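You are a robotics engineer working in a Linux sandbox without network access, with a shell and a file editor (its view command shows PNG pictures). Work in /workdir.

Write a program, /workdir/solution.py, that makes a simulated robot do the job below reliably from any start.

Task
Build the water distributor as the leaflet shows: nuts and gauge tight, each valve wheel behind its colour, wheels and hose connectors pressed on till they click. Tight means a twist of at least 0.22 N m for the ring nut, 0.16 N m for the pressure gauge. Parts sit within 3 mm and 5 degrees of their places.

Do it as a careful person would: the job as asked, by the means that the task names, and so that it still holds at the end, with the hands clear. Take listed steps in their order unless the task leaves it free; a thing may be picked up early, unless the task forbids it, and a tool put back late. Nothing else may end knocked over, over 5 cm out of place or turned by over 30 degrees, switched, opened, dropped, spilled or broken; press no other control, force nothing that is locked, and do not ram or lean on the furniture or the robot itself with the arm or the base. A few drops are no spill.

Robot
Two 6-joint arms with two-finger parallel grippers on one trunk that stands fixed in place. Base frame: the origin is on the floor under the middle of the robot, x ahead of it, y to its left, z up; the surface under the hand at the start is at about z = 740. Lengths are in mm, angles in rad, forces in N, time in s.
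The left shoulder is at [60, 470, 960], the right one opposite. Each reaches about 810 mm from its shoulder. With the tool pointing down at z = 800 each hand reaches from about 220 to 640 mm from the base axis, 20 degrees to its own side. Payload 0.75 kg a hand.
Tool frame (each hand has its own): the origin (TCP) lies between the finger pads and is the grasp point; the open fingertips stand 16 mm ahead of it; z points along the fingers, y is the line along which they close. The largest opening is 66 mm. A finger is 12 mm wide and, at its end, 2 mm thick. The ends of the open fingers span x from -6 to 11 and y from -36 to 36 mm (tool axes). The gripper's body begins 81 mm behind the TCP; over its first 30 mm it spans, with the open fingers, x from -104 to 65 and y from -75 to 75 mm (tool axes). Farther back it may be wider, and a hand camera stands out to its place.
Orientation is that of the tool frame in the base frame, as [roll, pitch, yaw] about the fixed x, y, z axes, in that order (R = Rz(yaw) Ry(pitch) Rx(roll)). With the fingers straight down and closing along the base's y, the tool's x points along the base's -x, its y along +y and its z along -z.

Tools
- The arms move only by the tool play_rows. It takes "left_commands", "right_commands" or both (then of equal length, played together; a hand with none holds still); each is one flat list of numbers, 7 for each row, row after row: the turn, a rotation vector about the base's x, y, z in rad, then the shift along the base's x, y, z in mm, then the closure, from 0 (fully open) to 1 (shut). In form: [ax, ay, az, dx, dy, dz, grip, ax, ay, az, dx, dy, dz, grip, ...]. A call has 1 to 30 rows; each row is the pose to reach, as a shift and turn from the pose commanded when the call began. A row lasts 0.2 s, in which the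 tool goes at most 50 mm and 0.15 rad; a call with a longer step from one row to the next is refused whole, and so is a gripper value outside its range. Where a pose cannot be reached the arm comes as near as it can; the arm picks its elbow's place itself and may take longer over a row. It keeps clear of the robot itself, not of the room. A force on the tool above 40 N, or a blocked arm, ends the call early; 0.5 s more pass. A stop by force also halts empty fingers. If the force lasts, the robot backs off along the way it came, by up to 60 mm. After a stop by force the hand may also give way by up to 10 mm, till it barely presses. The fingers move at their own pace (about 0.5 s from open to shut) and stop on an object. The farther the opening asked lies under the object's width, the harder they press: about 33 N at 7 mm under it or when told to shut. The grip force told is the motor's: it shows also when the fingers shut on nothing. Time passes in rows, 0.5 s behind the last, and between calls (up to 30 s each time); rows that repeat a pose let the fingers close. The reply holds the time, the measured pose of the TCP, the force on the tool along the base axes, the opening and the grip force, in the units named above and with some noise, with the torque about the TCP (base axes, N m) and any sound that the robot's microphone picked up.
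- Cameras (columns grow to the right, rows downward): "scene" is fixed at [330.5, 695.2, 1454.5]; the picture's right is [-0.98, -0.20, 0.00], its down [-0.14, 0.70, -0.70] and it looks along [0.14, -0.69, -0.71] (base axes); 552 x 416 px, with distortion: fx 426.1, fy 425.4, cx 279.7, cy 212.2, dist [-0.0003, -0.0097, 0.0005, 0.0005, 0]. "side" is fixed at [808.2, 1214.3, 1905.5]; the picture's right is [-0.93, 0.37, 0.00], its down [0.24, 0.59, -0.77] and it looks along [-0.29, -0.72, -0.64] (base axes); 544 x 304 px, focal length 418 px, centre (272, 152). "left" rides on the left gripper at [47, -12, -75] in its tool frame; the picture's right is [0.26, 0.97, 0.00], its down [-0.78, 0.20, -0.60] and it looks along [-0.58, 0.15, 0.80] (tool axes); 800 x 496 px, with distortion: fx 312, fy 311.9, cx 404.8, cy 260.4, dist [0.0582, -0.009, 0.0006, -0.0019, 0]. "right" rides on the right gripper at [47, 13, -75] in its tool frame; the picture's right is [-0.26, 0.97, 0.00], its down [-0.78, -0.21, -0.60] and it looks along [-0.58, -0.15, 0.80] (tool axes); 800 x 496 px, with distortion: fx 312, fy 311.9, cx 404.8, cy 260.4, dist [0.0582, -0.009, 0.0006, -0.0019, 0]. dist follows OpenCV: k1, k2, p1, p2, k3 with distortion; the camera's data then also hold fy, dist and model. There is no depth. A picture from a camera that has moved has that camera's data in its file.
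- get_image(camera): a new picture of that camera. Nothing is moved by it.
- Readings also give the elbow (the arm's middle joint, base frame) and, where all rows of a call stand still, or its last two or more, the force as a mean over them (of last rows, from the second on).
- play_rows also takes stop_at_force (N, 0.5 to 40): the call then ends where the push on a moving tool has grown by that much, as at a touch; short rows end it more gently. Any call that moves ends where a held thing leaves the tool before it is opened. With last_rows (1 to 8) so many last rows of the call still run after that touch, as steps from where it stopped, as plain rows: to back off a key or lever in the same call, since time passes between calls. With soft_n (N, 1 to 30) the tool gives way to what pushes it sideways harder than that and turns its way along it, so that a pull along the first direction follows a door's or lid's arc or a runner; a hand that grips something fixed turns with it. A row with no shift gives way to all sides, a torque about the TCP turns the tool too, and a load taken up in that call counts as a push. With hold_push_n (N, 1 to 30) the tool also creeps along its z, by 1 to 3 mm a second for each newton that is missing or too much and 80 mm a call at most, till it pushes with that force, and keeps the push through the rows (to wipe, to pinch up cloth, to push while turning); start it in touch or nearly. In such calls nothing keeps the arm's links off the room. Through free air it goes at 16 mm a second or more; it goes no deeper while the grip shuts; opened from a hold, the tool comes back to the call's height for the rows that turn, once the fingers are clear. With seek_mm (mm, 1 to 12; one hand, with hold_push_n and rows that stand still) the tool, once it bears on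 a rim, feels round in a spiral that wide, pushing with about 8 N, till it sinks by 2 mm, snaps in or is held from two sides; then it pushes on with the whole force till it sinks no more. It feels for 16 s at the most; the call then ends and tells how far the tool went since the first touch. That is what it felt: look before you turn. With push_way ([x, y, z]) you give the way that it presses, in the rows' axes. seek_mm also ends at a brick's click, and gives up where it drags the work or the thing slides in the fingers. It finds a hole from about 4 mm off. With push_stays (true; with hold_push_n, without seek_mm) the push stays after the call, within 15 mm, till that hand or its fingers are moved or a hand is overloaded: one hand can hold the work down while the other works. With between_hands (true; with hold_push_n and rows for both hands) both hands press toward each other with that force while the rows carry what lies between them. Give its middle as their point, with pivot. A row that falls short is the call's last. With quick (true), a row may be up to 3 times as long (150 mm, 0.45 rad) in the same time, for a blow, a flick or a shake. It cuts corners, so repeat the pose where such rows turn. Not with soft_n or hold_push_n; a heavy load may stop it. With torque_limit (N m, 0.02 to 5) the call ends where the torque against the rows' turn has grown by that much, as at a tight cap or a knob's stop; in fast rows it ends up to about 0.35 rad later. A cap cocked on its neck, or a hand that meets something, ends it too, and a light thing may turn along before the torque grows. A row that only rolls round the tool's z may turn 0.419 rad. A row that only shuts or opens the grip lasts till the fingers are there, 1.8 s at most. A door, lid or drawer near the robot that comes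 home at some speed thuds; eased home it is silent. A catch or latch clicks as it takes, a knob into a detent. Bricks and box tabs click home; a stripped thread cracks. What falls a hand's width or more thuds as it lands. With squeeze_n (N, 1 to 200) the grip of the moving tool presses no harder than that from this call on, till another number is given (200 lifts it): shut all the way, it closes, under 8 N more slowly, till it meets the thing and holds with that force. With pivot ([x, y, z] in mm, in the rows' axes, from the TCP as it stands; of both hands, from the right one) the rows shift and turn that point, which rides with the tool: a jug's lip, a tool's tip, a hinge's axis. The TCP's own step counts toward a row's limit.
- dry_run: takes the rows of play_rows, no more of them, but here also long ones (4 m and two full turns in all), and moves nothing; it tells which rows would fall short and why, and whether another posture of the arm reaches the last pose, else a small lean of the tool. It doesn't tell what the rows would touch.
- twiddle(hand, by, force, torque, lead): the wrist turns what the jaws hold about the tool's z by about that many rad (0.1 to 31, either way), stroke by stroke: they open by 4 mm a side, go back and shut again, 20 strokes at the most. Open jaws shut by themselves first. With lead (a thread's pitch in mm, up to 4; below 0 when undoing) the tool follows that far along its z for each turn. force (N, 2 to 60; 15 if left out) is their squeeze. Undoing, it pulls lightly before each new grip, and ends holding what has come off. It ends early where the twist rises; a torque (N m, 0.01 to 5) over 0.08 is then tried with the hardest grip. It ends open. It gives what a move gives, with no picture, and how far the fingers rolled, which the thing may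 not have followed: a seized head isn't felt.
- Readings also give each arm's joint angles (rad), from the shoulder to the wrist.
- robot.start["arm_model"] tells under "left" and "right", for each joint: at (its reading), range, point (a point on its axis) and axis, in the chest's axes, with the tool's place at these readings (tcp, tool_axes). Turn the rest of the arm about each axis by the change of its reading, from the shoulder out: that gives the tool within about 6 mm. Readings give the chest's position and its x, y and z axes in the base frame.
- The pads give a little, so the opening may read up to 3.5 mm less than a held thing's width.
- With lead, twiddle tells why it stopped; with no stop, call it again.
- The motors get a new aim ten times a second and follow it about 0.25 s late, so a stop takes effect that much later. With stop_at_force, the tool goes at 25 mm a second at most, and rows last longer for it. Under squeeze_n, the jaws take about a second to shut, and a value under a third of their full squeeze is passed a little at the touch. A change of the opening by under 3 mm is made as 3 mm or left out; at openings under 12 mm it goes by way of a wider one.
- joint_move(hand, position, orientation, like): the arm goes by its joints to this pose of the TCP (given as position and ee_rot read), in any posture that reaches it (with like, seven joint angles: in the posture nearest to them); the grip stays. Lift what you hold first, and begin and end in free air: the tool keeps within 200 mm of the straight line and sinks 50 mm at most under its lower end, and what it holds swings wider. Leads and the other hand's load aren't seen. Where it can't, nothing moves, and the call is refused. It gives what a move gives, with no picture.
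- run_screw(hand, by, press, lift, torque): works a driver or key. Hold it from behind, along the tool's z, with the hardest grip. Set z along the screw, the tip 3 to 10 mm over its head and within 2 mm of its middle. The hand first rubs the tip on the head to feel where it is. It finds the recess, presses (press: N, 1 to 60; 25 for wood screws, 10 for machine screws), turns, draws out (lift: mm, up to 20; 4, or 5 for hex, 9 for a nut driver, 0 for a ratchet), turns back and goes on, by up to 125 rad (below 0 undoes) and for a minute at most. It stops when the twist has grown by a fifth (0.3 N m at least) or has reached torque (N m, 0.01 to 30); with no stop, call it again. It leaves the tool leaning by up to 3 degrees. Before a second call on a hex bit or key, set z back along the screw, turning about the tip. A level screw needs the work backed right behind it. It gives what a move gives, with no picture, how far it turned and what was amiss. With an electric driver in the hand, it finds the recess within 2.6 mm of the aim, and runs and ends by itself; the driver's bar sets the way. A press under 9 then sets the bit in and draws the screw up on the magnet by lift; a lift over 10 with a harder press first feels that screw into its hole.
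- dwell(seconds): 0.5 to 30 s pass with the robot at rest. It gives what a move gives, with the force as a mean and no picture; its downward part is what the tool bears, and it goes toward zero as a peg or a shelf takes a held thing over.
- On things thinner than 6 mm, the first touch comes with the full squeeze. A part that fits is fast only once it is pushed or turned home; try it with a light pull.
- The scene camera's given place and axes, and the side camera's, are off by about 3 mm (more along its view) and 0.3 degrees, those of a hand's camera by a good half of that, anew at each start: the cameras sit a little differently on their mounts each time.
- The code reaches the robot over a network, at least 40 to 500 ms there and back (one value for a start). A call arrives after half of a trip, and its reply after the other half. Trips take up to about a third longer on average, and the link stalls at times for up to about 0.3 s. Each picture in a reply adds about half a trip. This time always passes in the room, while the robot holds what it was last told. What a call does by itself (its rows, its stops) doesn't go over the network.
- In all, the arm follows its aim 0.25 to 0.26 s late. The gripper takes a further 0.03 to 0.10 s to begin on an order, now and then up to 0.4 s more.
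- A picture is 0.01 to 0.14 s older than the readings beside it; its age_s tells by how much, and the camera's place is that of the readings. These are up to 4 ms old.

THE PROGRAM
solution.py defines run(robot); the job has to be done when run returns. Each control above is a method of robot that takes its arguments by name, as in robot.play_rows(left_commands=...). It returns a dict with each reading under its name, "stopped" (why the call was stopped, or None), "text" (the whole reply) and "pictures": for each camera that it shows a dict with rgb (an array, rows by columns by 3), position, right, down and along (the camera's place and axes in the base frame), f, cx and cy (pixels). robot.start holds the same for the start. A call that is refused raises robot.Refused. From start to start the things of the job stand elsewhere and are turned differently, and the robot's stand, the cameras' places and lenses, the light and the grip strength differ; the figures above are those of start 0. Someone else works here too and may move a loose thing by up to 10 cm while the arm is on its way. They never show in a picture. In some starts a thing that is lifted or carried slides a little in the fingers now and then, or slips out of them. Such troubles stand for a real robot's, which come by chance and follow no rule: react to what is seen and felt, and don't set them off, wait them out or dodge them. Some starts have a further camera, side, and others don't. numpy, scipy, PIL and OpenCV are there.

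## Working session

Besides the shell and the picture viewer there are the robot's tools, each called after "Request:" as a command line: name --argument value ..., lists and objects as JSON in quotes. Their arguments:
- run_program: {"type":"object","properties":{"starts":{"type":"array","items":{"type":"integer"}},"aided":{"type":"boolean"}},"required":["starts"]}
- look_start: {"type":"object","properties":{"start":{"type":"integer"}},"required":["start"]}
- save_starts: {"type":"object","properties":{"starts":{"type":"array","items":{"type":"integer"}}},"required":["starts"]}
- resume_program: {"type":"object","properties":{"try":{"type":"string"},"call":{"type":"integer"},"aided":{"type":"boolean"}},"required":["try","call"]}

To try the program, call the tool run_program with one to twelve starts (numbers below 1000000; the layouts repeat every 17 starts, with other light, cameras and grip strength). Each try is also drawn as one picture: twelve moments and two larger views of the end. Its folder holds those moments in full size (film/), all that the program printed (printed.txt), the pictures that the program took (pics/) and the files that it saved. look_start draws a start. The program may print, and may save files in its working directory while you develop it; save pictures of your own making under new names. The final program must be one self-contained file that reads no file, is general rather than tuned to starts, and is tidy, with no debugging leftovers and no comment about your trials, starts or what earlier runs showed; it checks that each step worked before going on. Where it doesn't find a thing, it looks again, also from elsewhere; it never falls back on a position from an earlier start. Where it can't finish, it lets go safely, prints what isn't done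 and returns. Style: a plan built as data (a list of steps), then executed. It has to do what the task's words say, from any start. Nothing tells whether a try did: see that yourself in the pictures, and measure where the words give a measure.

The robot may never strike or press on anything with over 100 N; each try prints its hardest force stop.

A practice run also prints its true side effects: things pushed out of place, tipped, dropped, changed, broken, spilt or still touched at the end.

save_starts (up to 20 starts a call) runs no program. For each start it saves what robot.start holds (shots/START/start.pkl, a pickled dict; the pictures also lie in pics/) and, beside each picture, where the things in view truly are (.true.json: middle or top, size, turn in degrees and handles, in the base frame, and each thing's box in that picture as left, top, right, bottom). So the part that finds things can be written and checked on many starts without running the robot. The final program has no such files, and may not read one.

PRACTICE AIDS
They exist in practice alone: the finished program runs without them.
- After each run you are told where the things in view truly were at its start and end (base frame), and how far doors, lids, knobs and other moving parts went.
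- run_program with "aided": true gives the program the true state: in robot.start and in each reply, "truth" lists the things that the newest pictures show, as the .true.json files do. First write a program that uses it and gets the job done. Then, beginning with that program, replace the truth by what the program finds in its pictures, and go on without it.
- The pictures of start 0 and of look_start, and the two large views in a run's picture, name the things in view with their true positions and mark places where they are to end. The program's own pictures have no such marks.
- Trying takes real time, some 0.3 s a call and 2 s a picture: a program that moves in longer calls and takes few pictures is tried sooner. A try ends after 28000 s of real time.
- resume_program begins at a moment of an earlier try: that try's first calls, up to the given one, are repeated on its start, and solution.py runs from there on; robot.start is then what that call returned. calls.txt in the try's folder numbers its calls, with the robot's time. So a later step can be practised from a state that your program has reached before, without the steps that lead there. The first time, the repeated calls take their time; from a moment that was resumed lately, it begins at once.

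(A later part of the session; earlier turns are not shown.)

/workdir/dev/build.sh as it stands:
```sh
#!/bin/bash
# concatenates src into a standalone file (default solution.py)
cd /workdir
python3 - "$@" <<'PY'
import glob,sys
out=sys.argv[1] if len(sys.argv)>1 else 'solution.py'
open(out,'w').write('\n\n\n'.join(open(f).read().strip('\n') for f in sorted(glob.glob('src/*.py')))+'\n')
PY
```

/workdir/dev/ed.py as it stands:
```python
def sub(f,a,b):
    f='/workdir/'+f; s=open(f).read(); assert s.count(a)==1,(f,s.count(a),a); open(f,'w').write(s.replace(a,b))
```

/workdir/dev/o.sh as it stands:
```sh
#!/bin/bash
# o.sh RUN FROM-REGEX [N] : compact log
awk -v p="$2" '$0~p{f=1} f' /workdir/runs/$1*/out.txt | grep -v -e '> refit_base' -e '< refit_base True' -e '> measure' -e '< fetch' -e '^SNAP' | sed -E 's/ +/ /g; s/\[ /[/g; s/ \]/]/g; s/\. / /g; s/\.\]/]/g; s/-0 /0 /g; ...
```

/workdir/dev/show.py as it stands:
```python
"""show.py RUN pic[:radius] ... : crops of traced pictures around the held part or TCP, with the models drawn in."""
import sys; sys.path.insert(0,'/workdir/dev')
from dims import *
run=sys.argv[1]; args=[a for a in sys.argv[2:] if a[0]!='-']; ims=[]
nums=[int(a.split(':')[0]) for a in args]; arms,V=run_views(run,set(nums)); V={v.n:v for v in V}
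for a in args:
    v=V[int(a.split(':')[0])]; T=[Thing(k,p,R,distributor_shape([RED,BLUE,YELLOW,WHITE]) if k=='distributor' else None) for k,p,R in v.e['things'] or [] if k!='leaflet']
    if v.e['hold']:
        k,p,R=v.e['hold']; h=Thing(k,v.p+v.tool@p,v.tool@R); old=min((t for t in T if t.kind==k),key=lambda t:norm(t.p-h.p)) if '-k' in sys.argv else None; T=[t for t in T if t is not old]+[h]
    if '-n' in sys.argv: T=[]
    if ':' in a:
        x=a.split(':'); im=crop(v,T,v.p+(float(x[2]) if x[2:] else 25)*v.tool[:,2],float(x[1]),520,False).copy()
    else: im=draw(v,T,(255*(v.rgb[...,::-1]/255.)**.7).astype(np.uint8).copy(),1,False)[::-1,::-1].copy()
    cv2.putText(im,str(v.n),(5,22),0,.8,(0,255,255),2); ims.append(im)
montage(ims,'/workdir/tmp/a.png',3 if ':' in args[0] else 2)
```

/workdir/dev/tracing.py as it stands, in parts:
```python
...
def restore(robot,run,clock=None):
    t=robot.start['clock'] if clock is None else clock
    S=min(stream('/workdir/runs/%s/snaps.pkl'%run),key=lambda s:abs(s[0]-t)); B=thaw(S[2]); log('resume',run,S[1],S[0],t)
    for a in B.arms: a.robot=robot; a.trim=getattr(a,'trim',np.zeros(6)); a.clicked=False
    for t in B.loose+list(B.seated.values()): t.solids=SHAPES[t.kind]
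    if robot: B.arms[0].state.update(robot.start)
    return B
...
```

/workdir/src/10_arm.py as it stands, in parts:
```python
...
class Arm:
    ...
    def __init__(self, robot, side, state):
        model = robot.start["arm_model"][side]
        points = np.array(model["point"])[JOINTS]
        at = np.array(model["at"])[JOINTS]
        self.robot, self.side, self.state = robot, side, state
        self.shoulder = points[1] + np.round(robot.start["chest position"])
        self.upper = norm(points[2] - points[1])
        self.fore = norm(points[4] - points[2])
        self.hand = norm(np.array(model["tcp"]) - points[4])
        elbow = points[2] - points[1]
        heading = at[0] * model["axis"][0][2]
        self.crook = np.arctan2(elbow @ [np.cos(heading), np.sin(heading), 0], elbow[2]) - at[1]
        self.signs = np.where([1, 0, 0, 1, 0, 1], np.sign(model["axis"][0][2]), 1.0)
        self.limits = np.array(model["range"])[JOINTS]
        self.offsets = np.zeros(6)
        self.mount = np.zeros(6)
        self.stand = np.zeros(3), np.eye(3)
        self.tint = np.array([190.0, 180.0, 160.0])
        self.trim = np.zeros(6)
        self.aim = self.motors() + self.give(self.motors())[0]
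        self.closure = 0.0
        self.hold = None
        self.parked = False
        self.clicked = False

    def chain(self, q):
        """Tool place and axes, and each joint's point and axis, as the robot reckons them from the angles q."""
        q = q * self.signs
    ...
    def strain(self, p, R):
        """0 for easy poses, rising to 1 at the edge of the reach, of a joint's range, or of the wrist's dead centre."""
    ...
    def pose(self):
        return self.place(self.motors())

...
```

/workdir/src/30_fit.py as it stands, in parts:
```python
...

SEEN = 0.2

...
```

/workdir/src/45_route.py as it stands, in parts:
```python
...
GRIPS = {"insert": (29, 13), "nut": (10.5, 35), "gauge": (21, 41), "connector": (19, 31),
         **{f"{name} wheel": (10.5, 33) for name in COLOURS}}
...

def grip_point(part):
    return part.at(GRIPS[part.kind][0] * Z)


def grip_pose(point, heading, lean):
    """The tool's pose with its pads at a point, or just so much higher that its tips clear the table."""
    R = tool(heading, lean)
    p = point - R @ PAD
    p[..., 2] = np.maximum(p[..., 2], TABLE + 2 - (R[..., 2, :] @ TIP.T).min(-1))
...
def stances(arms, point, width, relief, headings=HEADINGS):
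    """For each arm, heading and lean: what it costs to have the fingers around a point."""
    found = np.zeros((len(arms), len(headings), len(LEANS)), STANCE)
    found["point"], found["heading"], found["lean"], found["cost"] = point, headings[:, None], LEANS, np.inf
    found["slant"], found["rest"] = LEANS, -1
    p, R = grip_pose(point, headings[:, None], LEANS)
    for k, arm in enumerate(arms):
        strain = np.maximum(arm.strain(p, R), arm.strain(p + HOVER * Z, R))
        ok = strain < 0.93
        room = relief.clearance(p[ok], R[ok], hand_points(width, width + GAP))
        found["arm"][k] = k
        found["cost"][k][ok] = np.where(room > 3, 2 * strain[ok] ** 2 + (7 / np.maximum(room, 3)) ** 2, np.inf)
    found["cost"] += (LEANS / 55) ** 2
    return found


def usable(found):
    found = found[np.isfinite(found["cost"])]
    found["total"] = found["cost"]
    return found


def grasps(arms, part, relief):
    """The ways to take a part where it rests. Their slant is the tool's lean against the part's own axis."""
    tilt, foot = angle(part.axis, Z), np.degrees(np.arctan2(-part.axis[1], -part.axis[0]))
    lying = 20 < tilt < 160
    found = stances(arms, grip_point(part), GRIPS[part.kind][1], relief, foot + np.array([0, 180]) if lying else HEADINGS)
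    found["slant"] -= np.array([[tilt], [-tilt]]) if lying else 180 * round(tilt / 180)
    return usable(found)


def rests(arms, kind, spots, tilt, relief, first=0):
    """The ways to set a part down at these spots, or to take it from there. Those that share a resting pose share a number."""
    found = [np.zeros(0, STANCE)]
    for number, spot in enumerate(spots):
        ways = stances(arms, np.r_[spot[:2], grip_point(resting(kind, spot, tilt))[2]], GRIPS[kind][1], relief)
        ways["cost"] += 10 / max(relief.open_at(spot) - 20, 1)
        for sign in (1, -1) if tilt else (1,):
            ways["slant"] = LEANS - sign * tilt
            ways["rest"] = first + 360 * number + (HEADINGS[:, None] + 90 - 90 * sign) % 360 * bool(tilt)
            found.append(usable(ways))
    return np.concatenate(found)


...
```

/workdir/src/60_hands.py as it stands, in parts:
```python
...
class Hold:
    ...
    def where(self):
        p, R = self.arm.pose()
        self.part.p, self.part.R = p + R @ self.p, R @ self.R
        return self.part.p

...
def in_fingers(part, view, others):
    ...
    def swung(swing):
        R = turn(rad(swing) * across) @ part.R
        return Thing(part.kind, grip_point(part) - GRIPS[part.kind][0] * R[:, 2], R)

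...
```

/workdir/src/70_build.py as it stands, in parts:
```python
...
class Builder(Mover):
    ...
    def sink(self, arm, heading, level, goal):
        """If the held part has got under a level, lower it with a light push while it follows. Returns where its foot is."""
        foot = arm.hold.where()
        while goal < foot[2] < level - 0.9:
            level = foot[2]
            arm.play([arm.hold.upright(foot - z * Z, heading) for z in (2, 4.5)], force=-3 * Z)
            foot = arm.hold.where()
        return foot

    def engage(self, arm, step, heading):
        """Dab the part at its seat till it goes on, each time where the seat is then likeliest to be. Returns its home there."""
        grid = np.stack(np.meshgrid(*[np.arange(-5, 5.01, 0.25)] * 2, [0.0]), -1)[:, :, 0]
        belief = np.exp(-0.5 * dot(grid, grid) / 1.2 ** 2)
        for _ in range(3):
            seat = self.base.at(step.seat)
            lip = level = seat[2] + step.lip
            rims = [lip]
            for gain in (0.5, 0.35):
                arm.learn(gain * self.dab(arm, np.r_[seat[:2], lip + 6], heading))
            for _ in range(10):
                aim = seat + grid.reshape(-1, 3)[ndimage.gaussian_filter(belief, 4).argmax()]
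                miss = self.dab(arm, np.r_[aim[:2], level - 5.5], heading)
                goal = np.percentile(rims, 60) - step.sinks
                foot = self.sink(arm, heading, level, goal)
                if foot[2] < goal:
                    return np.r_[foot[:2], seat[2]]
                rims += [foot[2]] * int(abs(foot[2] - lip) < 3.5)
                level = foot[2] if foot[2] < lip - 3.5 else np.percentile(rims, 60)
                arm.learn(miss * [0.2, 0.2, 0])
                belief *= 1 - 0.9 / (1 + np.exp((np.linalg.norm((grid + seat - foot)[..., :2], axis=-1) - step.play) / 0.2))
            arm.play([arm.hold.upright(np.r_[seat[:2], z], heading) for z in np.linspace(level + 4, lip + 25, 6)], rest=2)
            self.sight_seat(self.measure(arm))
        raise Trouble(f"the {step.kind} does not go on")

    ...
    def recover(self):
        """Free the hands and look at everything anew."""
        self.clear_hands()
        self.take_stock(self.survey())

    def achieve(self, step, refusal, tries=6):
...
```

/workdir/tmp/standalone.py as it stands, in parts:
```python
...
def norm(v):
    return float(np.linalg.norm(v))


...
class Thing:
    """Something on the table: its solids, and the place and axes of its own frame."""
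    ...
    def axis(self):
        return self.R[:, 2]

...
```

```bash
cd /workdir && python3 dev/show.py 043_start15 30:50:60 31:50:60 32:50:60 && sed -n '/ring nut 1/q;p' runs/043_start8/out.txt | dev/o.sh 043_start8 'put_on insert 4' 75
```

```text
> put_on insert 4
 > fetch insert [386]
 > pick insert[416.6 236.4 755.8] t104 <L [395 254 749] h-38 l-4 s-108 sw0 r-1 c0.8/0.8>
  685 L3 [266.6 419.9 949.6] h-0.1 l-0.1 F [2 -1 -0] T0.01 w65.6 
  691 R24 [265.9 -420.7 948.9] h-0.2 l-0.1 F [5 2 0] T-0.06 w65.6 
  694 L14 [394.6 252.4 796.9] h-38.2 l-4.2 F [-4 2 2] T0.1 w65.6 
  pic 80 left 
 summit pick [0.6 0.4 -0.1] m0.43 bg0.13
  697 L3 [395.4 251.8 796.9] h-38.5 l-4.2 F [-6 3 1] T0.01 w26.9 
  700 L10 [393.5 254.1 747.4] h-37.8 l-4.5 F [-1 1 5] T-0.05 w26.9 
  701 L2 [394 254.5 747.4] h-37.7 l-4.5 F [-1 0 -3] T0.05 w26.9 
  702 L2 [394.8 253.9 748.1] h-37.8 l-4.4 F [0 1 -4] T-0.03 w26.9 
  704 L3 [395.7 254 748.7] h-37.8 l-4.2 F [0 0 0] T-0.03 w17.7 
  705 L3 [395.2 253.5 748.7] h-37.7 l-4.3 F [0 0 -4] T-0.11 w31.6 
  707 L7 [397.5 253.3 793.5] h-37.8 l-4.7 F [0 2 -5] T-0.06 w31.6 
  709 L3 [397.1 252.7 793.5] h-37.6 l-4.7 F [-1 0 -3] T0.02 w65.6 
  710 L3 [395.7 253.3 796.9] h-38.3 l-4.2 F [5 -4 -3] T0.04 w65.6 
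  pic 81 left 
 summit pick [-0.1 1.5 0.6] m0.42 bg0.13
  712 L3 [394.9 254.1 797.5] h-38.4 l-4.0 F [3 -2 -3] T0 w26.5 
  715 L10 [396.5 254 747.7] h-37.7 l-4.3 F [-2 1 5] T-0.06 w26.5 
  717 L3 [396.6 254.2 747.7] h-37.7 l-4.3 F [-3 2 6] T-0.07 w18.4 
  718 L3 [397.6 256.2 747.7] h-37.4 l-4.3 F [-2 2 5] T-0.07 w32.0 
  721 L7 [398.5 256.6 791] h-37.5 l-4.6 F [0 0 -3] T-0.04 w32.3 
  722 L3 [398.4 256.4 791] h-37.3 l-4.6 F [0 0 -3] T-0.08 w66.0 
  724 L3 [394.8 251.5 798.4] h-38.2 l-4.0 F [5 -3 -2] T0.08 w66.0 
  pic 82 left 
 summit pick [-3.6 -1.3 -1.8] m0.43 bg0.13
  726 L3 [394.4 251.6 798.2] h-38.3 l-4.1 F [5 -4 -2] T0.03 w26.9 
  729 L10 [395.8 252.1 747.8] h-41.5 l-4.1 F [-1 -1 2] T0.09 w26.9 
  730 L3 [395.8 252.2 747.8] h-41.5 l-4.1 F [-1 0 4] T0.05 w12.6 
  732 L7 [417.9 234.1 798.9] h-41.3 l-4.2 F [0 1 -4] T-0.05 w12.6 
 > carry L [15728]
  737 L19 [337.3 44.8 799.1] h29.8 l-4.1 F [-3 4 -0] T-0.06 w12.6 
  pic 83 left 
 summit measure [4.3 -3.6 0.5] m0.51 bg0.17
 pinch [0.08 0 6.63] slant -104.3 tilt 100.2 TRUE [323.0, 40.0, 795.0] tilt 99 (off [0.3 3.6 0.4])
 > set_down L [314 32 748.7] [3]
  741 L10 [337.9 45.4 754.7] h29.8 l-4.0 F [0 1 3] T0.08 w12.6 
  742 L2 [337.9 45.5 754.7] h29.8 l-4.0 F [-4 6 1] T-0.02 w12.6 
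  743 L3 [337.9 45.4 755] h29.8 l-4.0 F [-3 5 0] T-0.04 w26.9 
  746 L7 [311 27.7 791.7] h29.7 l-4.4 F [2 -3 -4] T-0.07 w26.9 
 < carry <L [314 32 749] h30 l-4 s-108 sw0 r3992 c0.7/7.0>
 > pick insert[337.7 45.3 755.8] t104 <R [313 31 749] h30 l48 s-56 sw0 r-1 c1.7/1.7>
  750 L19 [268.5 419.5 949.1] h0.1 l0.1 F [3 -1 1] T0.12 w26.9 
  756 R23 [312.8 31.6 785.9] h29.4 l47.8 F [-1 -5 3] T-0.01 w65.6 
  pic 84 right 
 summit pick [3.8 -2.8 3.6] m0.60 bg0.14
  758 R3 [312.6 32.5 786.3] h29.7 l47.9 F [-1 -4 3] T-0.05 w26.5 
  761 R10 [312 34.8 749.7] h33.1 l48.0 F [-2 -6 3] T0.08 w26.5 
  762 R3 [312.1 35.4 749.5] h33.3 l48.3 F [-2 -3 3] T-0.05 w12.9 
  764 R7 [334.1 50.1 798.8] h33.3 l47.8 F [1 5 -4] T-0.02 w12.9 
 > carry R [15728]
  771 R30 seat[14 4 125.7] h-74.6 l-54.8 F [-8 -2 1] T-0.04 w12.6 
  774 R7 seat[0 1 42.6] h-74.3 l-56.2 F [-10 -2 0] T-0.05 w12.6 
  pic 85 right 
 summit measure [0.4 0 -0.1] m0.49 bg0.18
 pinch [4.32 0 8.41] slant -55.4 tilt 0.9 TRUE [528.0, -158.0, 842.0] tilt 1 (off [2.6 5.3 -0.6])
 summit follow_base [-0.2 0.2 0.1] m0.52 bg0.19
 < carry <R [526 -164 808] h285 l-56 s-56 sw0 r-1 c1.7/1.7>
 > engage R insert 4 285.00
  777 R7 seat[-1 -1.2 17.2] h-74.8 l-55.4 F [2 0 1] T0.07 w12.6 
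  779 R7 seat[-2.7 0.5 18.1] h-74.8 l-55.5 F [-2 -2 2] T0.02 w12.6 
  781 R7 seat[-0.7 0.7 13.2] h-74.5 l-55.8 F [-12 -5 8] T0.01 w12.6 
  782 R3 seat[-0.2 1 12.5] h-74.4 l-55.7 F [-2 -4 9] T0.07 w12.6 
  784 R7 seat[-0.2 0.9 12.6] h-74.2 l-55.8 F [-5 -1 4] T0.13 w12.6 
  786 R3 seat[-0.1 1 12.3] h-74.3 l-56.0 F [0 -3 8] T0.09 w12.6 
  788 R7 seat[-0.2 0.9 12.4] h-74.4 l-55.7 F [-11 -4 6] T0.01 w12.6 
  790 R7 seat[0 0.8 12.2] h-74.5 l-55.9 F [-12 -5 7] T0.02 w12.6 
  792 R7 seat[0 0.7 12.1] h-74.2 l-55.9 F [-6 -3 6] T0.09 w12.6 
  795 R7 seat[0.1 0.5 12.2] h-74.1 l-55.9 F [-7 -4 5] T0.1 w12.6 
  797 R7 seat[0.2 0.3 12] h-74.1 l-55.9 F [-11 -5 8] T-0.05 w12.6 
  799 R7 seat[0.2 -0.1 11.7] h-74.4 l-55.9 F [-11 -4 6] T-0.03 w12.6 
  801 R7 seat[-0.5 -0.5 11.7] h-74.4 l-55.9 F [-10 -3 6] T-0.04 w12.6 
  804 R7 seat[0 -0.1 11.6] h-74.3 l-56.0 F [-10 -3 7] T0.04 w12.6 
```

View /workdir/tmp/a.png

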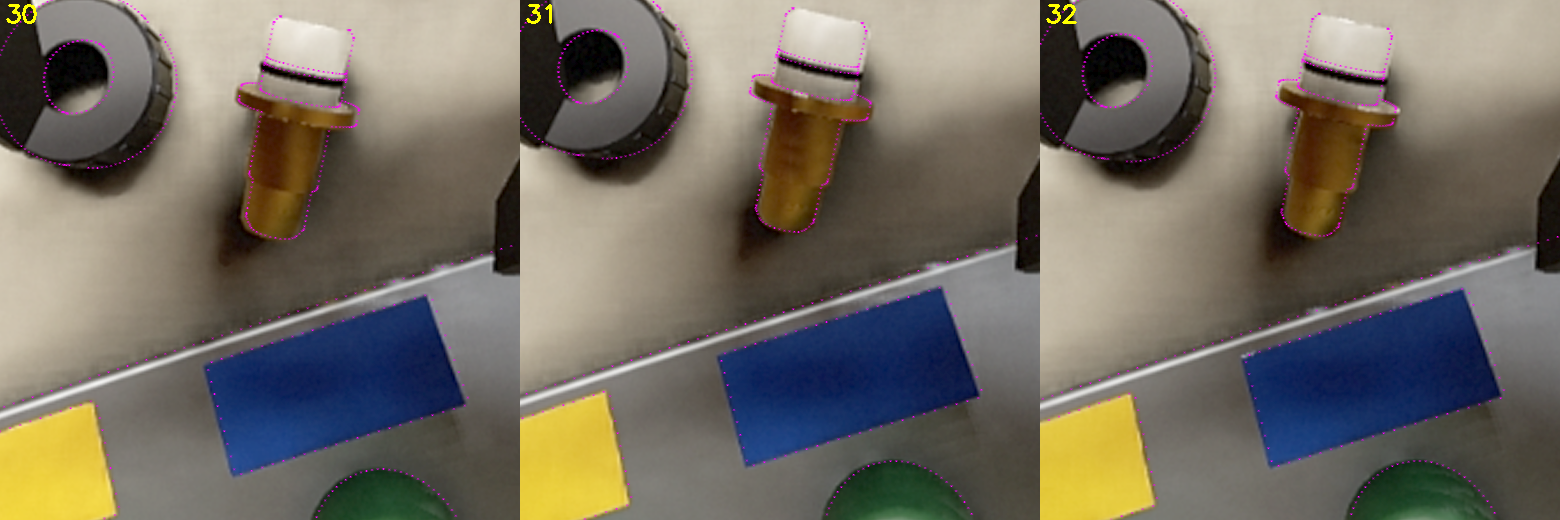

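```bash
cd /workdir && dev/o.sh 043_start8 'put_on insert 4' 130 | tail -56; for k in 1 2 3; do dev/o.sh 043_start8 "engage . insert $k" 14 | sed '/< engage/q'; done
```

```text
  804 R7 seat[0 -0.1 11.6] h-74.3 l-56.0 F [-10 -3 7] T0.04 w12.6 
  806 R8 seat[-1.5 0.8 39.5] h-74.3 l-55.5 F [8 2 -4] T-0.06 w12.6 
  pic 86 right 
 summit measure [1.2 0.4 0.2] m0.54 bg0.18
 pinch [4.51 0 8.05] slant -54.1 tilt 1.4 TRUE [526.0, -158.0, 839.0] tilt 0 (off [1.9 5.5 -0.8])
 summit follow_base [-0.1 -0.8 -0.3] m0.53 bg0.20
  809 R7 seat[-0.6 -2.2 20] h-74.7 l-54.2 F [1 0 0] T0.04 w12.6 
  811 R7 seat[-0.2 -1.6 20.7] h-74.9 l-54.4 F [-1 0 2] T0.03 w12.6 
  813 R7 seat[-0.3 0.7 13.9] h-74.1 l-54.7 F [-13 -5 5] T-0.06 w12.6 
  815 R3 seat[-0.2 0.7 12] h-74.6 l-54.7 F [-3 -2 8] T0.06 w12.6 
 < engage [524.4 -163.8 779]
 > push R [526.7 -172.7 809.1] [3]
  816 R2 seat[-0.1 0.8 12.1] h-74.6 l-54.6 F [4 0 3] T0.06 w12.6 
  817 R2 seat[-0.1 0.7 10.7] h-74.3 l-54.1 F [1 1 5] T0.03 w12.6 
  818 R2 seat[-0.1 0.8 9.3] h-74.5 l-54.2 F [-2 0 15] T0.11 w12.6 
  820 R2 seat[-0.2 0.6 7] h-74.7 l-54.2 F [-3 -2 18] T0.18 w12.6 
  821 R2 seat[-0.2 0.2 0.3] h-74.8 l-54.1 F [-4 -2 19] T-0.15 w12.6 
  822 R2 seat[-0.1 0.1 0.2] h-74.7 l-54.1 F [-4 -2 21] T-0.24 w12.6 
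  823 R2 seat[0.1 0 0.2] h-74.6 l-54.1 F [0 0 23] T-0.06 w12.6 
  824 R2 seat[0.1 0 -0.9] h-74.5 l-53.9 F [-5 -2 26] T-0.06 w12.6 
  826 R2 seat[0.4 -0.1 -1.1] h-74.5 l-53.8 F [-4 -2 29] T0.08 w12.6 
 < push -1.09
  827 R3 seat[-0.4 -0.2 -0.3] h-73.7 l-53.7 F [-8 -2 -1] T0.03 w12.6 
  829 R3 seat[1.1 0.9 1.8] h-73.8 l-53.9 F [-9 -2 1] T0 w26.9 
  830 R3 seat[0.2 0.6 29] h-73.5 l-54.0 F [-6 -3 1] T0.08 w12.6 
  831 R2 seat[0 0.5 29] h-73.5 l-54.0 F [-8 -1 -2] T-0.07 w12.6 
  833 R3 seat[0.5 1.2 33.5] h-72.8 l-54.3 F [-8 -2 1] T-0.05 w26.9 
 > inspect R insert 4 insert[524.4 -163.8 791] t1
  835 R7 seat[0.8 2 78] h-72.3 l-54.6 F [9 2 -3] T-0.04 w26.9 
  837 R3 seat[0.6 1.7 78.8] h-72.5 l-54.5 F [10 3 -4] T0.04 w65.6 
  pic 87 right 
 summit follow_base [0 0.2 0.4] m0.54 bg0.20
 seated TRUE [527.0, -159.0, 800.0] tilt 0 (off [2.3 5.2 0])
> put_on ring nut 1
 > fetch nut [116]
 > pick nut[331 -26 740] t0 <L [331 -26 750] h255 l32 s32 sw0 r-1 c0.5/0.5>
  839 L3 [267.7 420.4 949.2] h0.1 l-0.2 F [4 -2 2] T0.05 w65.6 
  844 R20 [267.2 -420.2 948.3] h-0.4 l0.1 F [4 2 1] T-0.05 w65.6 
  850 L24 [331.6 -28 791.8] h-105.0 l32.0 F [-3 4 2] T-0.01 w65.6 
  pic 88 left 
 summit pick [0 0 -0.5] m0.48 bg0.11
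  852 L3 [331.5 -27.9 791.3] h-105.1 l32.0 F [-4 6 2] T0.09 w48.6 
  855 L10 [331.7 -27.4 749.9] h-104.9 l31.9 F [-3 4 2] T-0.04 w48.6 
  856 L3 [332.1 -28 749.9] h-104.8 l31.9 F [-4 4 2] T-0.02 w35.0 
  859 L7 [332.5 -26.1 782.3] h-104.8 l31.9 F [4 -6 -3] T0 w35.0 
 > carry L [116]
  864 L25 seat[-0.2 -1.6 45.2] h-4.8 l32.1 F [-5 5 2] T-0.01 w34.7 
  pic 89 left 
 summit measure [0.6 0.5 0.1] m0.50 bg0.12
 pinch [2.92 0 7.46] slant 32.5 tilt 0.5 TRUE [538.0, 38.0, 837.0] tilt 0 (off [0.3 6.2 -0.3])
 summit follow_base [0.2 -1.1 -0.5] m0.45 bg0.11
 < carry <L [538 33 794] h355 l32 s32 sw75 r-1 c5.2/5.2>
 > engage L ring nut 1 355.00
  868 L7 seat[-0.1 -3.2 31.5] h-5.2 l32.5 F [1 -1 2] T-0.01 w34.7 
  870 L7 seat[0.1 1.5 30.6] h-5.1 l32.4 F [1 -1 1] T-0.01 w34.7 
  872 L7 seat[-0.7 1.4 16.3] h-4.8 l31.9 F [-2 2 2] T-0.01 w34.7 
 > engage L insert 1 150.00
  342 L7 seat[1.1 -0.4 19] h150.1 l-28.6 F [1 -1 1] T-0.04 w12.6 
  344 L7 seat[0 -0.3 20] h149.9 l-28.5 F [2 -2 1] T-0.07 w12.6 
  346 L7 seat[1.8 -0.7 13.9] h150.1 l-29.0 F [-2 0 6] T0.07 w12.6 
  348 L3 seat[3.8 -2.7 14.3] h149.7 l-29.2 F [-7 8 7] T0.09 w12.6 
  350 L7 seat[-0.1 -0.4 11.7] h149.7 l-28.8 F [-4 5 6] T-0.04 w12.6 
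 < engage [537.4 32.7 779]
 > engage R insert 2 45.00
  403 R7 seat[-0.8 -0.2 19.3] h45.2 l27.2 F [-1 0 2] T-0.01 w12.6 
  405 R7 seat[0.5 0.5 20] h45.0 l27.5 F [1 1 2] T0.02 w12.6 
  407 R7 seat[0.9 1 13.8] h45.0 l27.7 F [-3 -2 7] T-0.06 w12.6 
  409 R3 seat[1 0.9 10.8] h44.8 l27.5 F [-4 -3 8] T0.08 w12.6 
 < engage [534 -31.6 779]
 > engage R insert 3 240.00
  654 R7 seat[-1.3 1 17.6] h-120.2 l-16.3 F [0 1 2] T-0.02 w12.6 
  656 R7 seat[-1.1 0.2 21.3] h-120.1 l-16.4 F [1 1 1] T-0.03 w12.6 
  659 R7 seat[-0.3 0.5 12.2] h-119.9 l-16.5 F [-4 -3 6] T0.05 w12.6 
 < engage [529.5 -97.9 779]
```

```bash
cd /workdir && cat dev/ed.py && python3 - <<'EOF'
import sys; sys.path.insert(0,'dev')
from ed import sub
sub('src/30_fit.py','SEEN = 0.2','SEEN = 0.28')
sub('src/45_route.py','''def grip_point(part):
    return part.at(GRIPS[part.kind][0] * Z)
''','''def grip_point(part):
    """Where the pads take a resting part. On a lying insert they keep farther from the collar."""
    return part.at((GRIPS[part.kind][0] + 4 * (part.kind == "insert" and part.axis[2] < 0.5)) * Z)


def clear_of_collar(kind, ways):
    return ways[(np.abs(ways["slant"]) <= 100) | (kind != "insert")]
''')
sub('src/45_route.py','''    found["slant"] -= np.array([[tilt], [-tilt]]) if lying else 180 * round(tilt / 180)
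    return usable(found)''','''    found["slant"] -= np.array([[tilt], [-tilt]]) if lying else 180 * round(tilt / 180)
    return clear_of_collar(part.kind, usable(found))''')
sub('src/45_route.py','''    return np.concatenate(found)''','''    return clear_of_collar(kind, np.concatenate(found))''')
sub('src/45_route.py','''        found["cost"][k][ok] = np.where(room > 3, 2 * strain[ok] ** 2 + (7 / np.maximum(room, 3)) ** 2, np.inf)
''','''        found["cost"][k][ok] = np.where(room > 3, 2 * strain[ok] ** 2 + (7 / np.maximum(room, 3)) ** 2, np.inf)
        for place, axes in arm.mishaps:
            found["cost"][k] += (norm((place - point)[:2]) < 25) * (1 + 2 * np.exp(-4 * ((R - axes) ** 2).sum((-1, -2))))
''')
sub('src/45_route.py','''"""For each arm, heading and lean: what it costs to have the fingers around a point."""''','''"""For each arm, heading and lean: what it costs to have the fingers around a point. Poses of mishaps cost more."""''')
sub('src/10_arm.py','''        self.clicked = False

''','''        self.clicked = False
        self.mishaps = []

''')
sub('src/60_hands.py','''Thing(part.kind, grip_point(part) - GRIPS[part.kind][0] * R[:, 2], R)''','''Thing(part.kind, part.p + GRIPS[part.kind][0] * (part.axis - R[:, 2]), R)''')
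sub('src/70_build.py','''        """Free the hands and look at everything anew."""
''','''        """Free the hands and look at everything anew."""
        for arm in self.arms:
            arm.mishaps += [arm.pose()] * (not arm.parked)
''')
sub('src/70_build.py','''for z in (2, 4.5)], force=-3 * Z)''','''for z in (2, 4.5)], force=(-9 if level < goal + 1 else -3) * Z)''')
sub('src/70_build.py','''int(abs(foot[2] - lip) < 3.5)''','''int(-1.6 < foot[2] - lip < 3.5)''')
sub('dev/tracing.py',"a.clicked=False","a.clicked=False; a.mishaps=getattr(a,'mishaps',[])")
EOF
cp dev/stub_full.py solution.py; sed -i 's/tries=2/tries=3/' solution.py; cat solution.py
```

```text
def sub(f,a,b):
    f='/workdir/'+f; s=open(f).read(); assert s.count(a)==1,(f,s.count(a),a); open(f,'w').write(s.replace(a,b))
import sys; sys.path.insert(0,'/workdir/dev')
from tracing import *
def run(robot):
    install(robot); B=Builder(robot); B.set_up(); finish(B,tries=3)
```

Request:
run_program --starts '[15,1,4,6]' --aided true

```text
start 15: the program ran to its end; ended at 414 s after 187 calls; force stops 0; side effects: none; picture: runs/044_start15/film.png
truly, at the start (base frame, mm): water distributor middle [558.0, -13.0, 767.0], turned -92.0 degrees; valve insert middle [341.0, 141.0, 761.0], turned 176.0 degrees; valve insert middle [332.0, 72.0, 761.0], turned 52.0 degrees; valve insert middle [463.0, -2.0, 750.0], turned 64.0 degrees; valve insert middle [301.0, -103.0, 761.0], turned 72.0 degrees; ring nut middle [337.0, -31.0, 747.0], turned -93.0 degrees; ring nut middle [439.0, -40.0, 747.0], turned 108.0 degrees; ring nut middle [426.0, -109.0, 747.0], turned -93.0 degrees; ring nut middle [324.0, -217.0, 747.0], turned -77.0 degrees; pressure gauge middle [344.0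, 263.0, 755.0], turned -84.0 degrees; red valve wheel middle [642.0, 350.0, 749.0], turned -92.0 degrees; blue valve wheel middle [439.0, 245.0, 749.0], turned 33.0 degrees; yellow valve wheel middle [561.0, 267.0, 749.0], turned -79.0 degrees; white valve wheel middle [415.0, 331.0, 749.0], turned -57.0 degrees; hose connector middle [475.0, -246.0, 756.0], turned -126.0 degrees; hose connector middle [475.0, -333.0, 762.0], turned -76.0 degrees
truly, at the end (base frame, mm): water distributor middle [558.0, -13.0, 767.0], turned -92.0 degrees; valve insert middle [341.0, 141.0, 761.0], turned 176.0 degrees; valve insert middle [332.0, 72.0, 761.0], turned 52.0 degrees; valve insert middle [463.0, -2.0, 750.0], turned 64.0 degrees; valve insert middle [301.0, -103.0, 761.0], turned 72.0 degrees; ring nut middle [337.0, -31.0, 747.0], turned -93.0 degrees; ring nut middle [439.0, -40.0, 747.0], turned 108.0 degrees; ring nut middle [426.0, -109.0, 747.0], turned -93.0 degrees; ring nut middle [324.0, -217.0, 747.0], turned -77.0 degrees; pressure gauge middle [344.0, 263.0, 755.0], turned -84.0 degrees; red valve wheel middle [642.0, 350.0, 749.0], turned -92.0 degrees; blue valve wheel middle [439.0, 245.0, 749.0], turned 33.0 degrees; yellow valve wheel middle [561.0, 267.0, 749.0], turned -79.0 degrees; white valve wheel middle [415.0, 331.0, 749.0], turned -57.0 degrees; hose connector middle [475.0, -246.0, 756.0], turned -126.0 degrees; hose connector middle [475.0, -333.0, 762.0], turned -76.0 degrees
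insert 1: a part that is in the way cannot be moved
insert 1: a part that is in the way cannot be moved
insert 1: a part that is in the way cannot be moved
STOP insert 1 failed 3 times
done 0 cpu 46

start 1: the program ran to its end; ended at 2384 s after 1066 calls; force stops 0; side effects: none; picture: runs/044_start1/film.png
truly, at the start (base frame, mm): water distributor middle [553.0, -1.0, 767.0], turned -91.0 degrees; valve insert middle [389.0, 292.0, 761.0], turned -126.0 degrees; valve insert middle [648.0, 304.0, 761.0], turned -132.0 degrees; valve insert middle [309.0, 113.0, 761.0], turned -175.0 degrees; valve insert middle [318.0, -149.0, 761.0], turned 5.0 degrees; ring nut middle [376.0, -32.0, 747.0], turned 12.0 degrees; ring nut middle [442.0, -8.0, 747.0], turned -70.0 degrees; ring nut middle [433.0, -88.0, 747.0], turned -90.0 degrees; ring nut middle [432.0, -156.0, 747.0], turned -78.0 degrees; pressure gauge middle [404.0, 354.0, 755.0], turned -95.0 degrees; red valve wheel middle [588.0, 270.0, 749.0], turned -61.0 degrees; blue valve wheel middle [447.0, 242.0, 749.0], turned -102.0 degrees; yellow valve wheel middle [525.0, 236.0, 749.0], turned 123.0 degrees; white valve wheel middle [507.0, 321.0, 749.0], turned -68.0 degrees; hose connector middle [590.0, -250.0, 762.0], turned -72.0 degrees; hose connector middle [393.0, -299.0, 762.0], turned -76.0 degrees
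truly, at the end (base frame, mm): water distributor middle [517.0, 19.0, 767.0], turned -87.0 degrees; valve insert middle [551.0, 22.0, 800.0], turned 158.0 degrees; valve insert middle [557.0, -111.0, 800.0], turned -142.0 degrees; valve insert middle [547.0, 88.0, 800.0], turned 124.0 degrees; valve insert middle [554.0, -45.0, 800.0], turned -56.0 degrees; ring nut middle [547.0, 88.0, 792.0], turned 80.0 degrees; ring nut middle [554.0, -44.0, 792.0], turned -97.0 degrees; ring nut middle [550.0, 22.0, 792.0], turned -71.0 degrees; ring nut middle [557.0, -110.0, 792.0], turned 6.0 degrees; pressure gauge middle [543.0, 153.0, 793.0], turned -120.0 degrees; red valve wheel middle [547.0, 88.0, 820.0], turned -46.0 degrees; blue valve wheel middle [551.0, 22.0, 820.0], turned -178.0 degrees; yellow valve wheel middle [554.0, -45.0, 820.0], turned 168.0 degrees; white valve wheel middle [557.0, -111.0, 820.0], turned 45.0 degrees; hose connector middle [500.0, -47.0, 793.0], turned -57.0 degrees; hose connector middle [493.0, 85.0, 793.0], turned -122.0 degrees
white wheel: the white wheel is not where it was
done 17 cpu 77

start 4: the program ran to its end; ended at 2364 s after 1155 calls; force stops 0; side effects: none; picture: runs/044_start4/film.png
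truly, at the start (base frame, mm): water distributor middle [601.0, 82.0, 767.0], turned -90.0 degrees; valve insert middle [637.0, 334.0, 761.0], turned 87.0 degrees; valve insert middle [398.0, 372.0, 761.0], turned 34.0 degrees; valve insert middle [369.0, -9.0, 761.0], turned -22.0 degrees; valve insert middle [734.0, 313.0, 761.0], turned 6.0 degrees; ring nut middle [420.0, 93.0, 747.0], turned -21.0 degrees; ring nut middle [489.0, 46.0, 747.0], turned -61.0 degrees; ring nut middle [486.0, -142.0, 747.0], turned -66.0 degrees; ring nut middle [394.0, -127.0, 747.0], turned -81.0 degrees; pressure gauge middle [440.0, 440.0, 755.0], turned -98.0 degrees; red valve wheel middle [675.0, 450.0, 749.0], turned -76.0 degrees; blue valve wheel middle [491.0, 365.0, 749.0], turned -79.0 degrees; yellow valve wheel middle [586.0, 350.0, 749.0], turned -94.0 degrees; white valve wheel middle [502.0, 460.0, 749.0], turned 61.0 degrees; hose connector middle [476.0, -61.0, 762.0], turned -90.0 degrees; hose connector middle [431.0, -226.0, 762.0], turned -113.0 degrees
truly, at the end (base frame, mm): water distributor middle [511.0, 98.0, 767.0], turned -99.0 degrees; valve insert middle [544.0, 93.0, 800.0], turned 71.0 degrees; valve insert middle [524.0, -37.0, 800.0], turned -31.0 degrees; valve insert middle [554.0, 159.0, 800.0], turned 7.0 degrees; valve insert middle [534.0, 28.0, 800.0], turned 7.0 degrees; ring nut middle [544.0, 93.0, 792.0], turned 9.0 degrees; ring nut middle [554.0, 158.0, 792.0], turned -89.0 degrees; ring nut middle [524.0, -38.0, 792.0], turned 19.0 degrees; ring nut middle [534.0, 28.0, 792.0], turned -29.0 degrees; pressure gauge middle [564.0, 223.0, 793.0], turned -129.0 degrees; red valve wheel middle [554.0, 159.0, 820.0], turned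 -121.0 degrees; blue valve wheel middle [544.0, 93.0, 820.0], turned -169.0 degrees; yellow valve wheel middle [534.0, 28.0, 820.0], turned -94.0 degrees; white valve wheel middle [524.0, -37.0, 820.0], turned 121.0 degrees; hose connector middle [501.0, 166.0, 793.0], turned -16.0 degrees; hose connector middle [491.0, 101.0, 793.0], turned 8.0 degrees
insert 1: the insert is not where it was
ring nut 2: the nut is not where it was
done 17 cpu 85

start 6: the program ran to its end; ended at 622 s after 333 calls; force stops 0; side effects: none; picture: runs/044_start6/film.png
truly, at the start (base frame, mm): water distributor middle [531.0, 4.0, 767.0], turned -88.0 degrees; valve insert middle [615.0, 270.0, 761.0], turned -62.0 degrees; valve insert middle [486.0, 393.0, 761.0], turned -96.0 degrees; valve insert middle [640.0, -37.0, 761.0], turned 0.0 degrees; valve insert middle [311.0, 209.0, 761.0], turned 150.0 degrees; ring nut middle [354.0, -11.0, 747.0], turned -63.0 degrees; ring nut middle [428.0, -60.0, 747.0], turned -93.0 degrees; ring nut middle [414.0, -123.0, 747.0], turned -64.0 degrees; ring nut middle [354.0, -210.0, 747.0], turned -66.0 degrees; pressure gauge middle [362.0, 286.0, 755.0], turned -111.0 degrees; red valve wheel middle [668.0, 232.0, 749.0], turned 104.0 degrees; blue valve wheel middle [472.0, 225.0, 749.0], turned -120.0 degrees; yellow valve wheel middle [537.0, 244.0, 749.0], turned -110.0 degrees; white valve wheel middle [576.0, 332.0, 749.0], turned -81.0 degrees; hose connector middle [464.0, -231.0, 762.0], turned -118.0 degrees; hose connector middle [348.0, -315.0, 762.0], turned -70.0 degrees
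truly, at the end (base frame, mm): water distributor middle [494.0, 19.0, 767.0], turned -85.0 degrees; valve insert middle [533.0, -43.0, 800.0], turned -123.0 degrees; valve insert middle [522.0, 88.0, 800.0], turned 23.0 degrees; valve insert middle [640.0, -37.0, 761.0], turned 0.0 degrees; valve insert middle [528.0, 23.0, 800.0], turned 75.0 degrees; ring nut middle [354.0, -11.0, 747.0], turned -63.0 degrees; ring nut middle [334.0, -85.0, 747.0], turned 13.0 degrees; ring nut middle [414.0, -123.0, 747.0], turned -64.0 degrees; ring nut middle [354.0, -210.0, 747.0], turned -66.0 degrees; pressure gauge middle [362.0, 286.0, 755.0], turned -111.0 degrees; red valve wheel middle [668.0, 232.0, 749.0], turned 104.0 degrees; blue valve wheel middle [472.0, 225.0, 749.0], turned -120.0 degrees; yellow valve wheel middle [537.0, 244.0, 749.0], turned -110.0 degrees; white valve wheel middle [576.0, 332.0, 749.0], turned -81.0 degrees; hose connector middle [464.0, -231.0, 762.0], turned -118.0 degrees; hose connector middle [348.0, -315.0, 762.0], turned -70.0 degrees
insert 4: no grip takes the insert to its seat
insert 4: no grip takes the insert to its seat
insert 4: no grip takes the insert to its seat
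STOP insert 4 failed 3 times
done 3 cpu 53
```

```bash
cd /workdir; ls tmp/*.pkl | tr '\n' ' '; cat dev/sim.py; grep -h 'stock' runs/044_start6/out.txt | tail -1 | cut -c1-900
```

```text
tmp/cal_0.pkl tmp/cal_1.pkl tmp/cal_10.pkl tmp/cal_11.pkl tmp/cal_12.pkl tmp/cal_13.pkl tmp/cal_14.pkl tmp/cal_15.pkl tmp/cal_16.pkl tmp/cal_2.pkl tmp/cal_3.pkl tmp/cal_4.pkl tmp/cal_5.pkl tmp/cal_6.pkl tmp/cal_7.pkl tmp/cal_8.pkl tmp/cal_9.pkl tmp/setup_0.pkl tmp/setup_1.pkl tmp/setup_10.pkl tmp/setup_11.pkl tmp/setup_12.pkl tmp/setup_13.pkl tmp/setup_14.pkl tmp/setup_15.pkl tmp/setup_16.pkl tmp/setup_2.pkl tmp/setup_3.pkl tmp/setup_4.pkl tmp/setup_5.pkl tmp/setup_6.pkl tmp/setup_7.pkl tmp/setup_8.pkl tmp/setup_9.pkl """Ideal-kinematics run of the planner on the saved set-ups."""
import sys; sys.path.insert(0,'/workdir/dev')
import tracing,lib
from tracing import *
VERB='-v' in sys.argv
S={}
Arm.motors=lambda a:a.q
def play(a,poses,**k):
    B=S['B']; part=a.hold and a.hold.part
    for p,R in poses:
        a.q=a.angles(p,R); S['rows']+=1
        e=norm(a.pose()[0]-p); lim=np.minimum(a.q-a.limits[:,0],a.limits[:,1]-a.q).min()
        if e>.5 or lim<0.02 or a.q[4]<.15: S['bad'].append(('reach',S['step'],round(e),round(lim,2),round(a.q[4],2)))
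    S['calls']+=1; a.heard='snap'
    return dict(stopped=None)
Arm.play=play; Arm.hang=lambda a:None
Arm.width=property(lambda a:a.w)
def fingers(a,w,**k): a.w=w; S['calls']+=1
Arm.fingers=fingers
def pinch(B,a,w): a.w=w
Hands.pinch=pinch
class V: pass
def look(B,a): S['pics']+=1; v=V(); v.p,v.tool=a.pose(); return v
Bench.look=look; Bench.refit_base=lambda *a:True; lib.fit=lambda *a,**k:1
class P:
    def __init__(s,*a): pass
    def weigh(s,t): return 100,1
lib.Patch=P
def push(B,a,p,R): a.play([(p,R)])
Builder.push=push
def stroke(B,a,st,sweep,pace):
    p,R=a.pose(); a.play([B.orbit(st,(p,R),x) for x in np.linspace(0,sweep,8)]); return sweep,pace<3
Builder.stroke=stroke
def note(cls,n,f):
    old=getattr(cls,n)
    def g(B,*a,**k):
        r=old(B,*a,**k); S['tr'].append(f(B,a,r)); return r
    setattr(cls,n,g)
note(Hands,'pick',lambda B,a,r:'%s(l%d s%d c%.0f)'%('LR'[a[1]['arm']],a[1]['lean'],a[1]['slant'],a[1]['cost']))
note(Hands,'carry',lambda B,a,r:'=l%d c%.0f'%(r['lean'],r['cost']) if r['rest']<0 else '>(l%d c%.0f)'%(r['lean'],r['cost']))
note(Mover,'drag',lambda B,a,r:'DRAG %s %.0f far %.0f'%(np.round(a[0]-S['p0'])[:2],np.degrees(turn_of(a[1]@S['R0'].T)[2]),B.farthest(*a)))
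for s in [int(x) for x in sys.argv[1:] if x[0]!='-'] or range(17):
    B=pickle.load(open(f'/workdir/tmp/setup_{s}.pkl','rb')); B.__class__=Builder; S.update(B=B,rows=0,calls=0,pics=0,bad=[],p0=B.base.p,R0=B.base.R); t=time.process_time()
    for a in B.arms: a.trim=np.zeros(6); a.q=a.angles(*station(a,*PARK)); a.w=66; a.parked=True; a.hold=None
    out=[]; hops=0; worst=0
    for st in plan(B.base.notes['tags']):
        S['tr']=[]; S['step']=st.name
        try: B.put_on(st)
        except Trouble as e:
            S['tr'].append('!!'+str(e)); print(s,st.name,*S['tr'])
            for a in B.arms: a.hold=None; a.q=a.angles(*station(a,*PARK))
        hops+=sum(x[0]=='>' for x in S['tr']); 
        if VERB or any('DRAG' in x for x in S['tr']): print('  ',st.name,*S['tr'])
    print(s,'hops',hops,'rows',S['rows'],'calls',S['calls'],'pics',S['pics'],'cpu %.0f'%(time.process_time()-t),len(S['bad']),S['bad'][:3],flush=True)
  stock 14 distributor[496.5  14.6 739.9] t0 leaflet[711.1 -17.9 746.3] t60 rack[375.3 127.4 739.8] t0 insert[525.3  85.1 778.9] t0 insert[530.5  19.3 778.9] t0 insert[535.7 -46.5 778.9] t0 red wheel[671.1 228.3 739.9] t0 insert[641.5 -40.6 739.9] t0 nut[335.4 -87.3 739.7] t0 nut[355.6 -12.7 739.8] t0 white wheel[579.8 328.7 739.9] t0 gauge[365.  283.7 739.9] t0 connector[ 608.5 -274.5  739.6] t0 blue wheel[474.9 221.7 739.9] t0 yellow wheel[540.3 239.7 739.9] t0 nut[ 415.6 -126.2  739.8] t0 connector[ 464.9 -234.   739.7] t0 nut[ 355.1 -213.3  739.8] t0 connector[ 348.3 -318.2  739.9] t0 connector[ 520.7 -304.1  739.8] t0
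```

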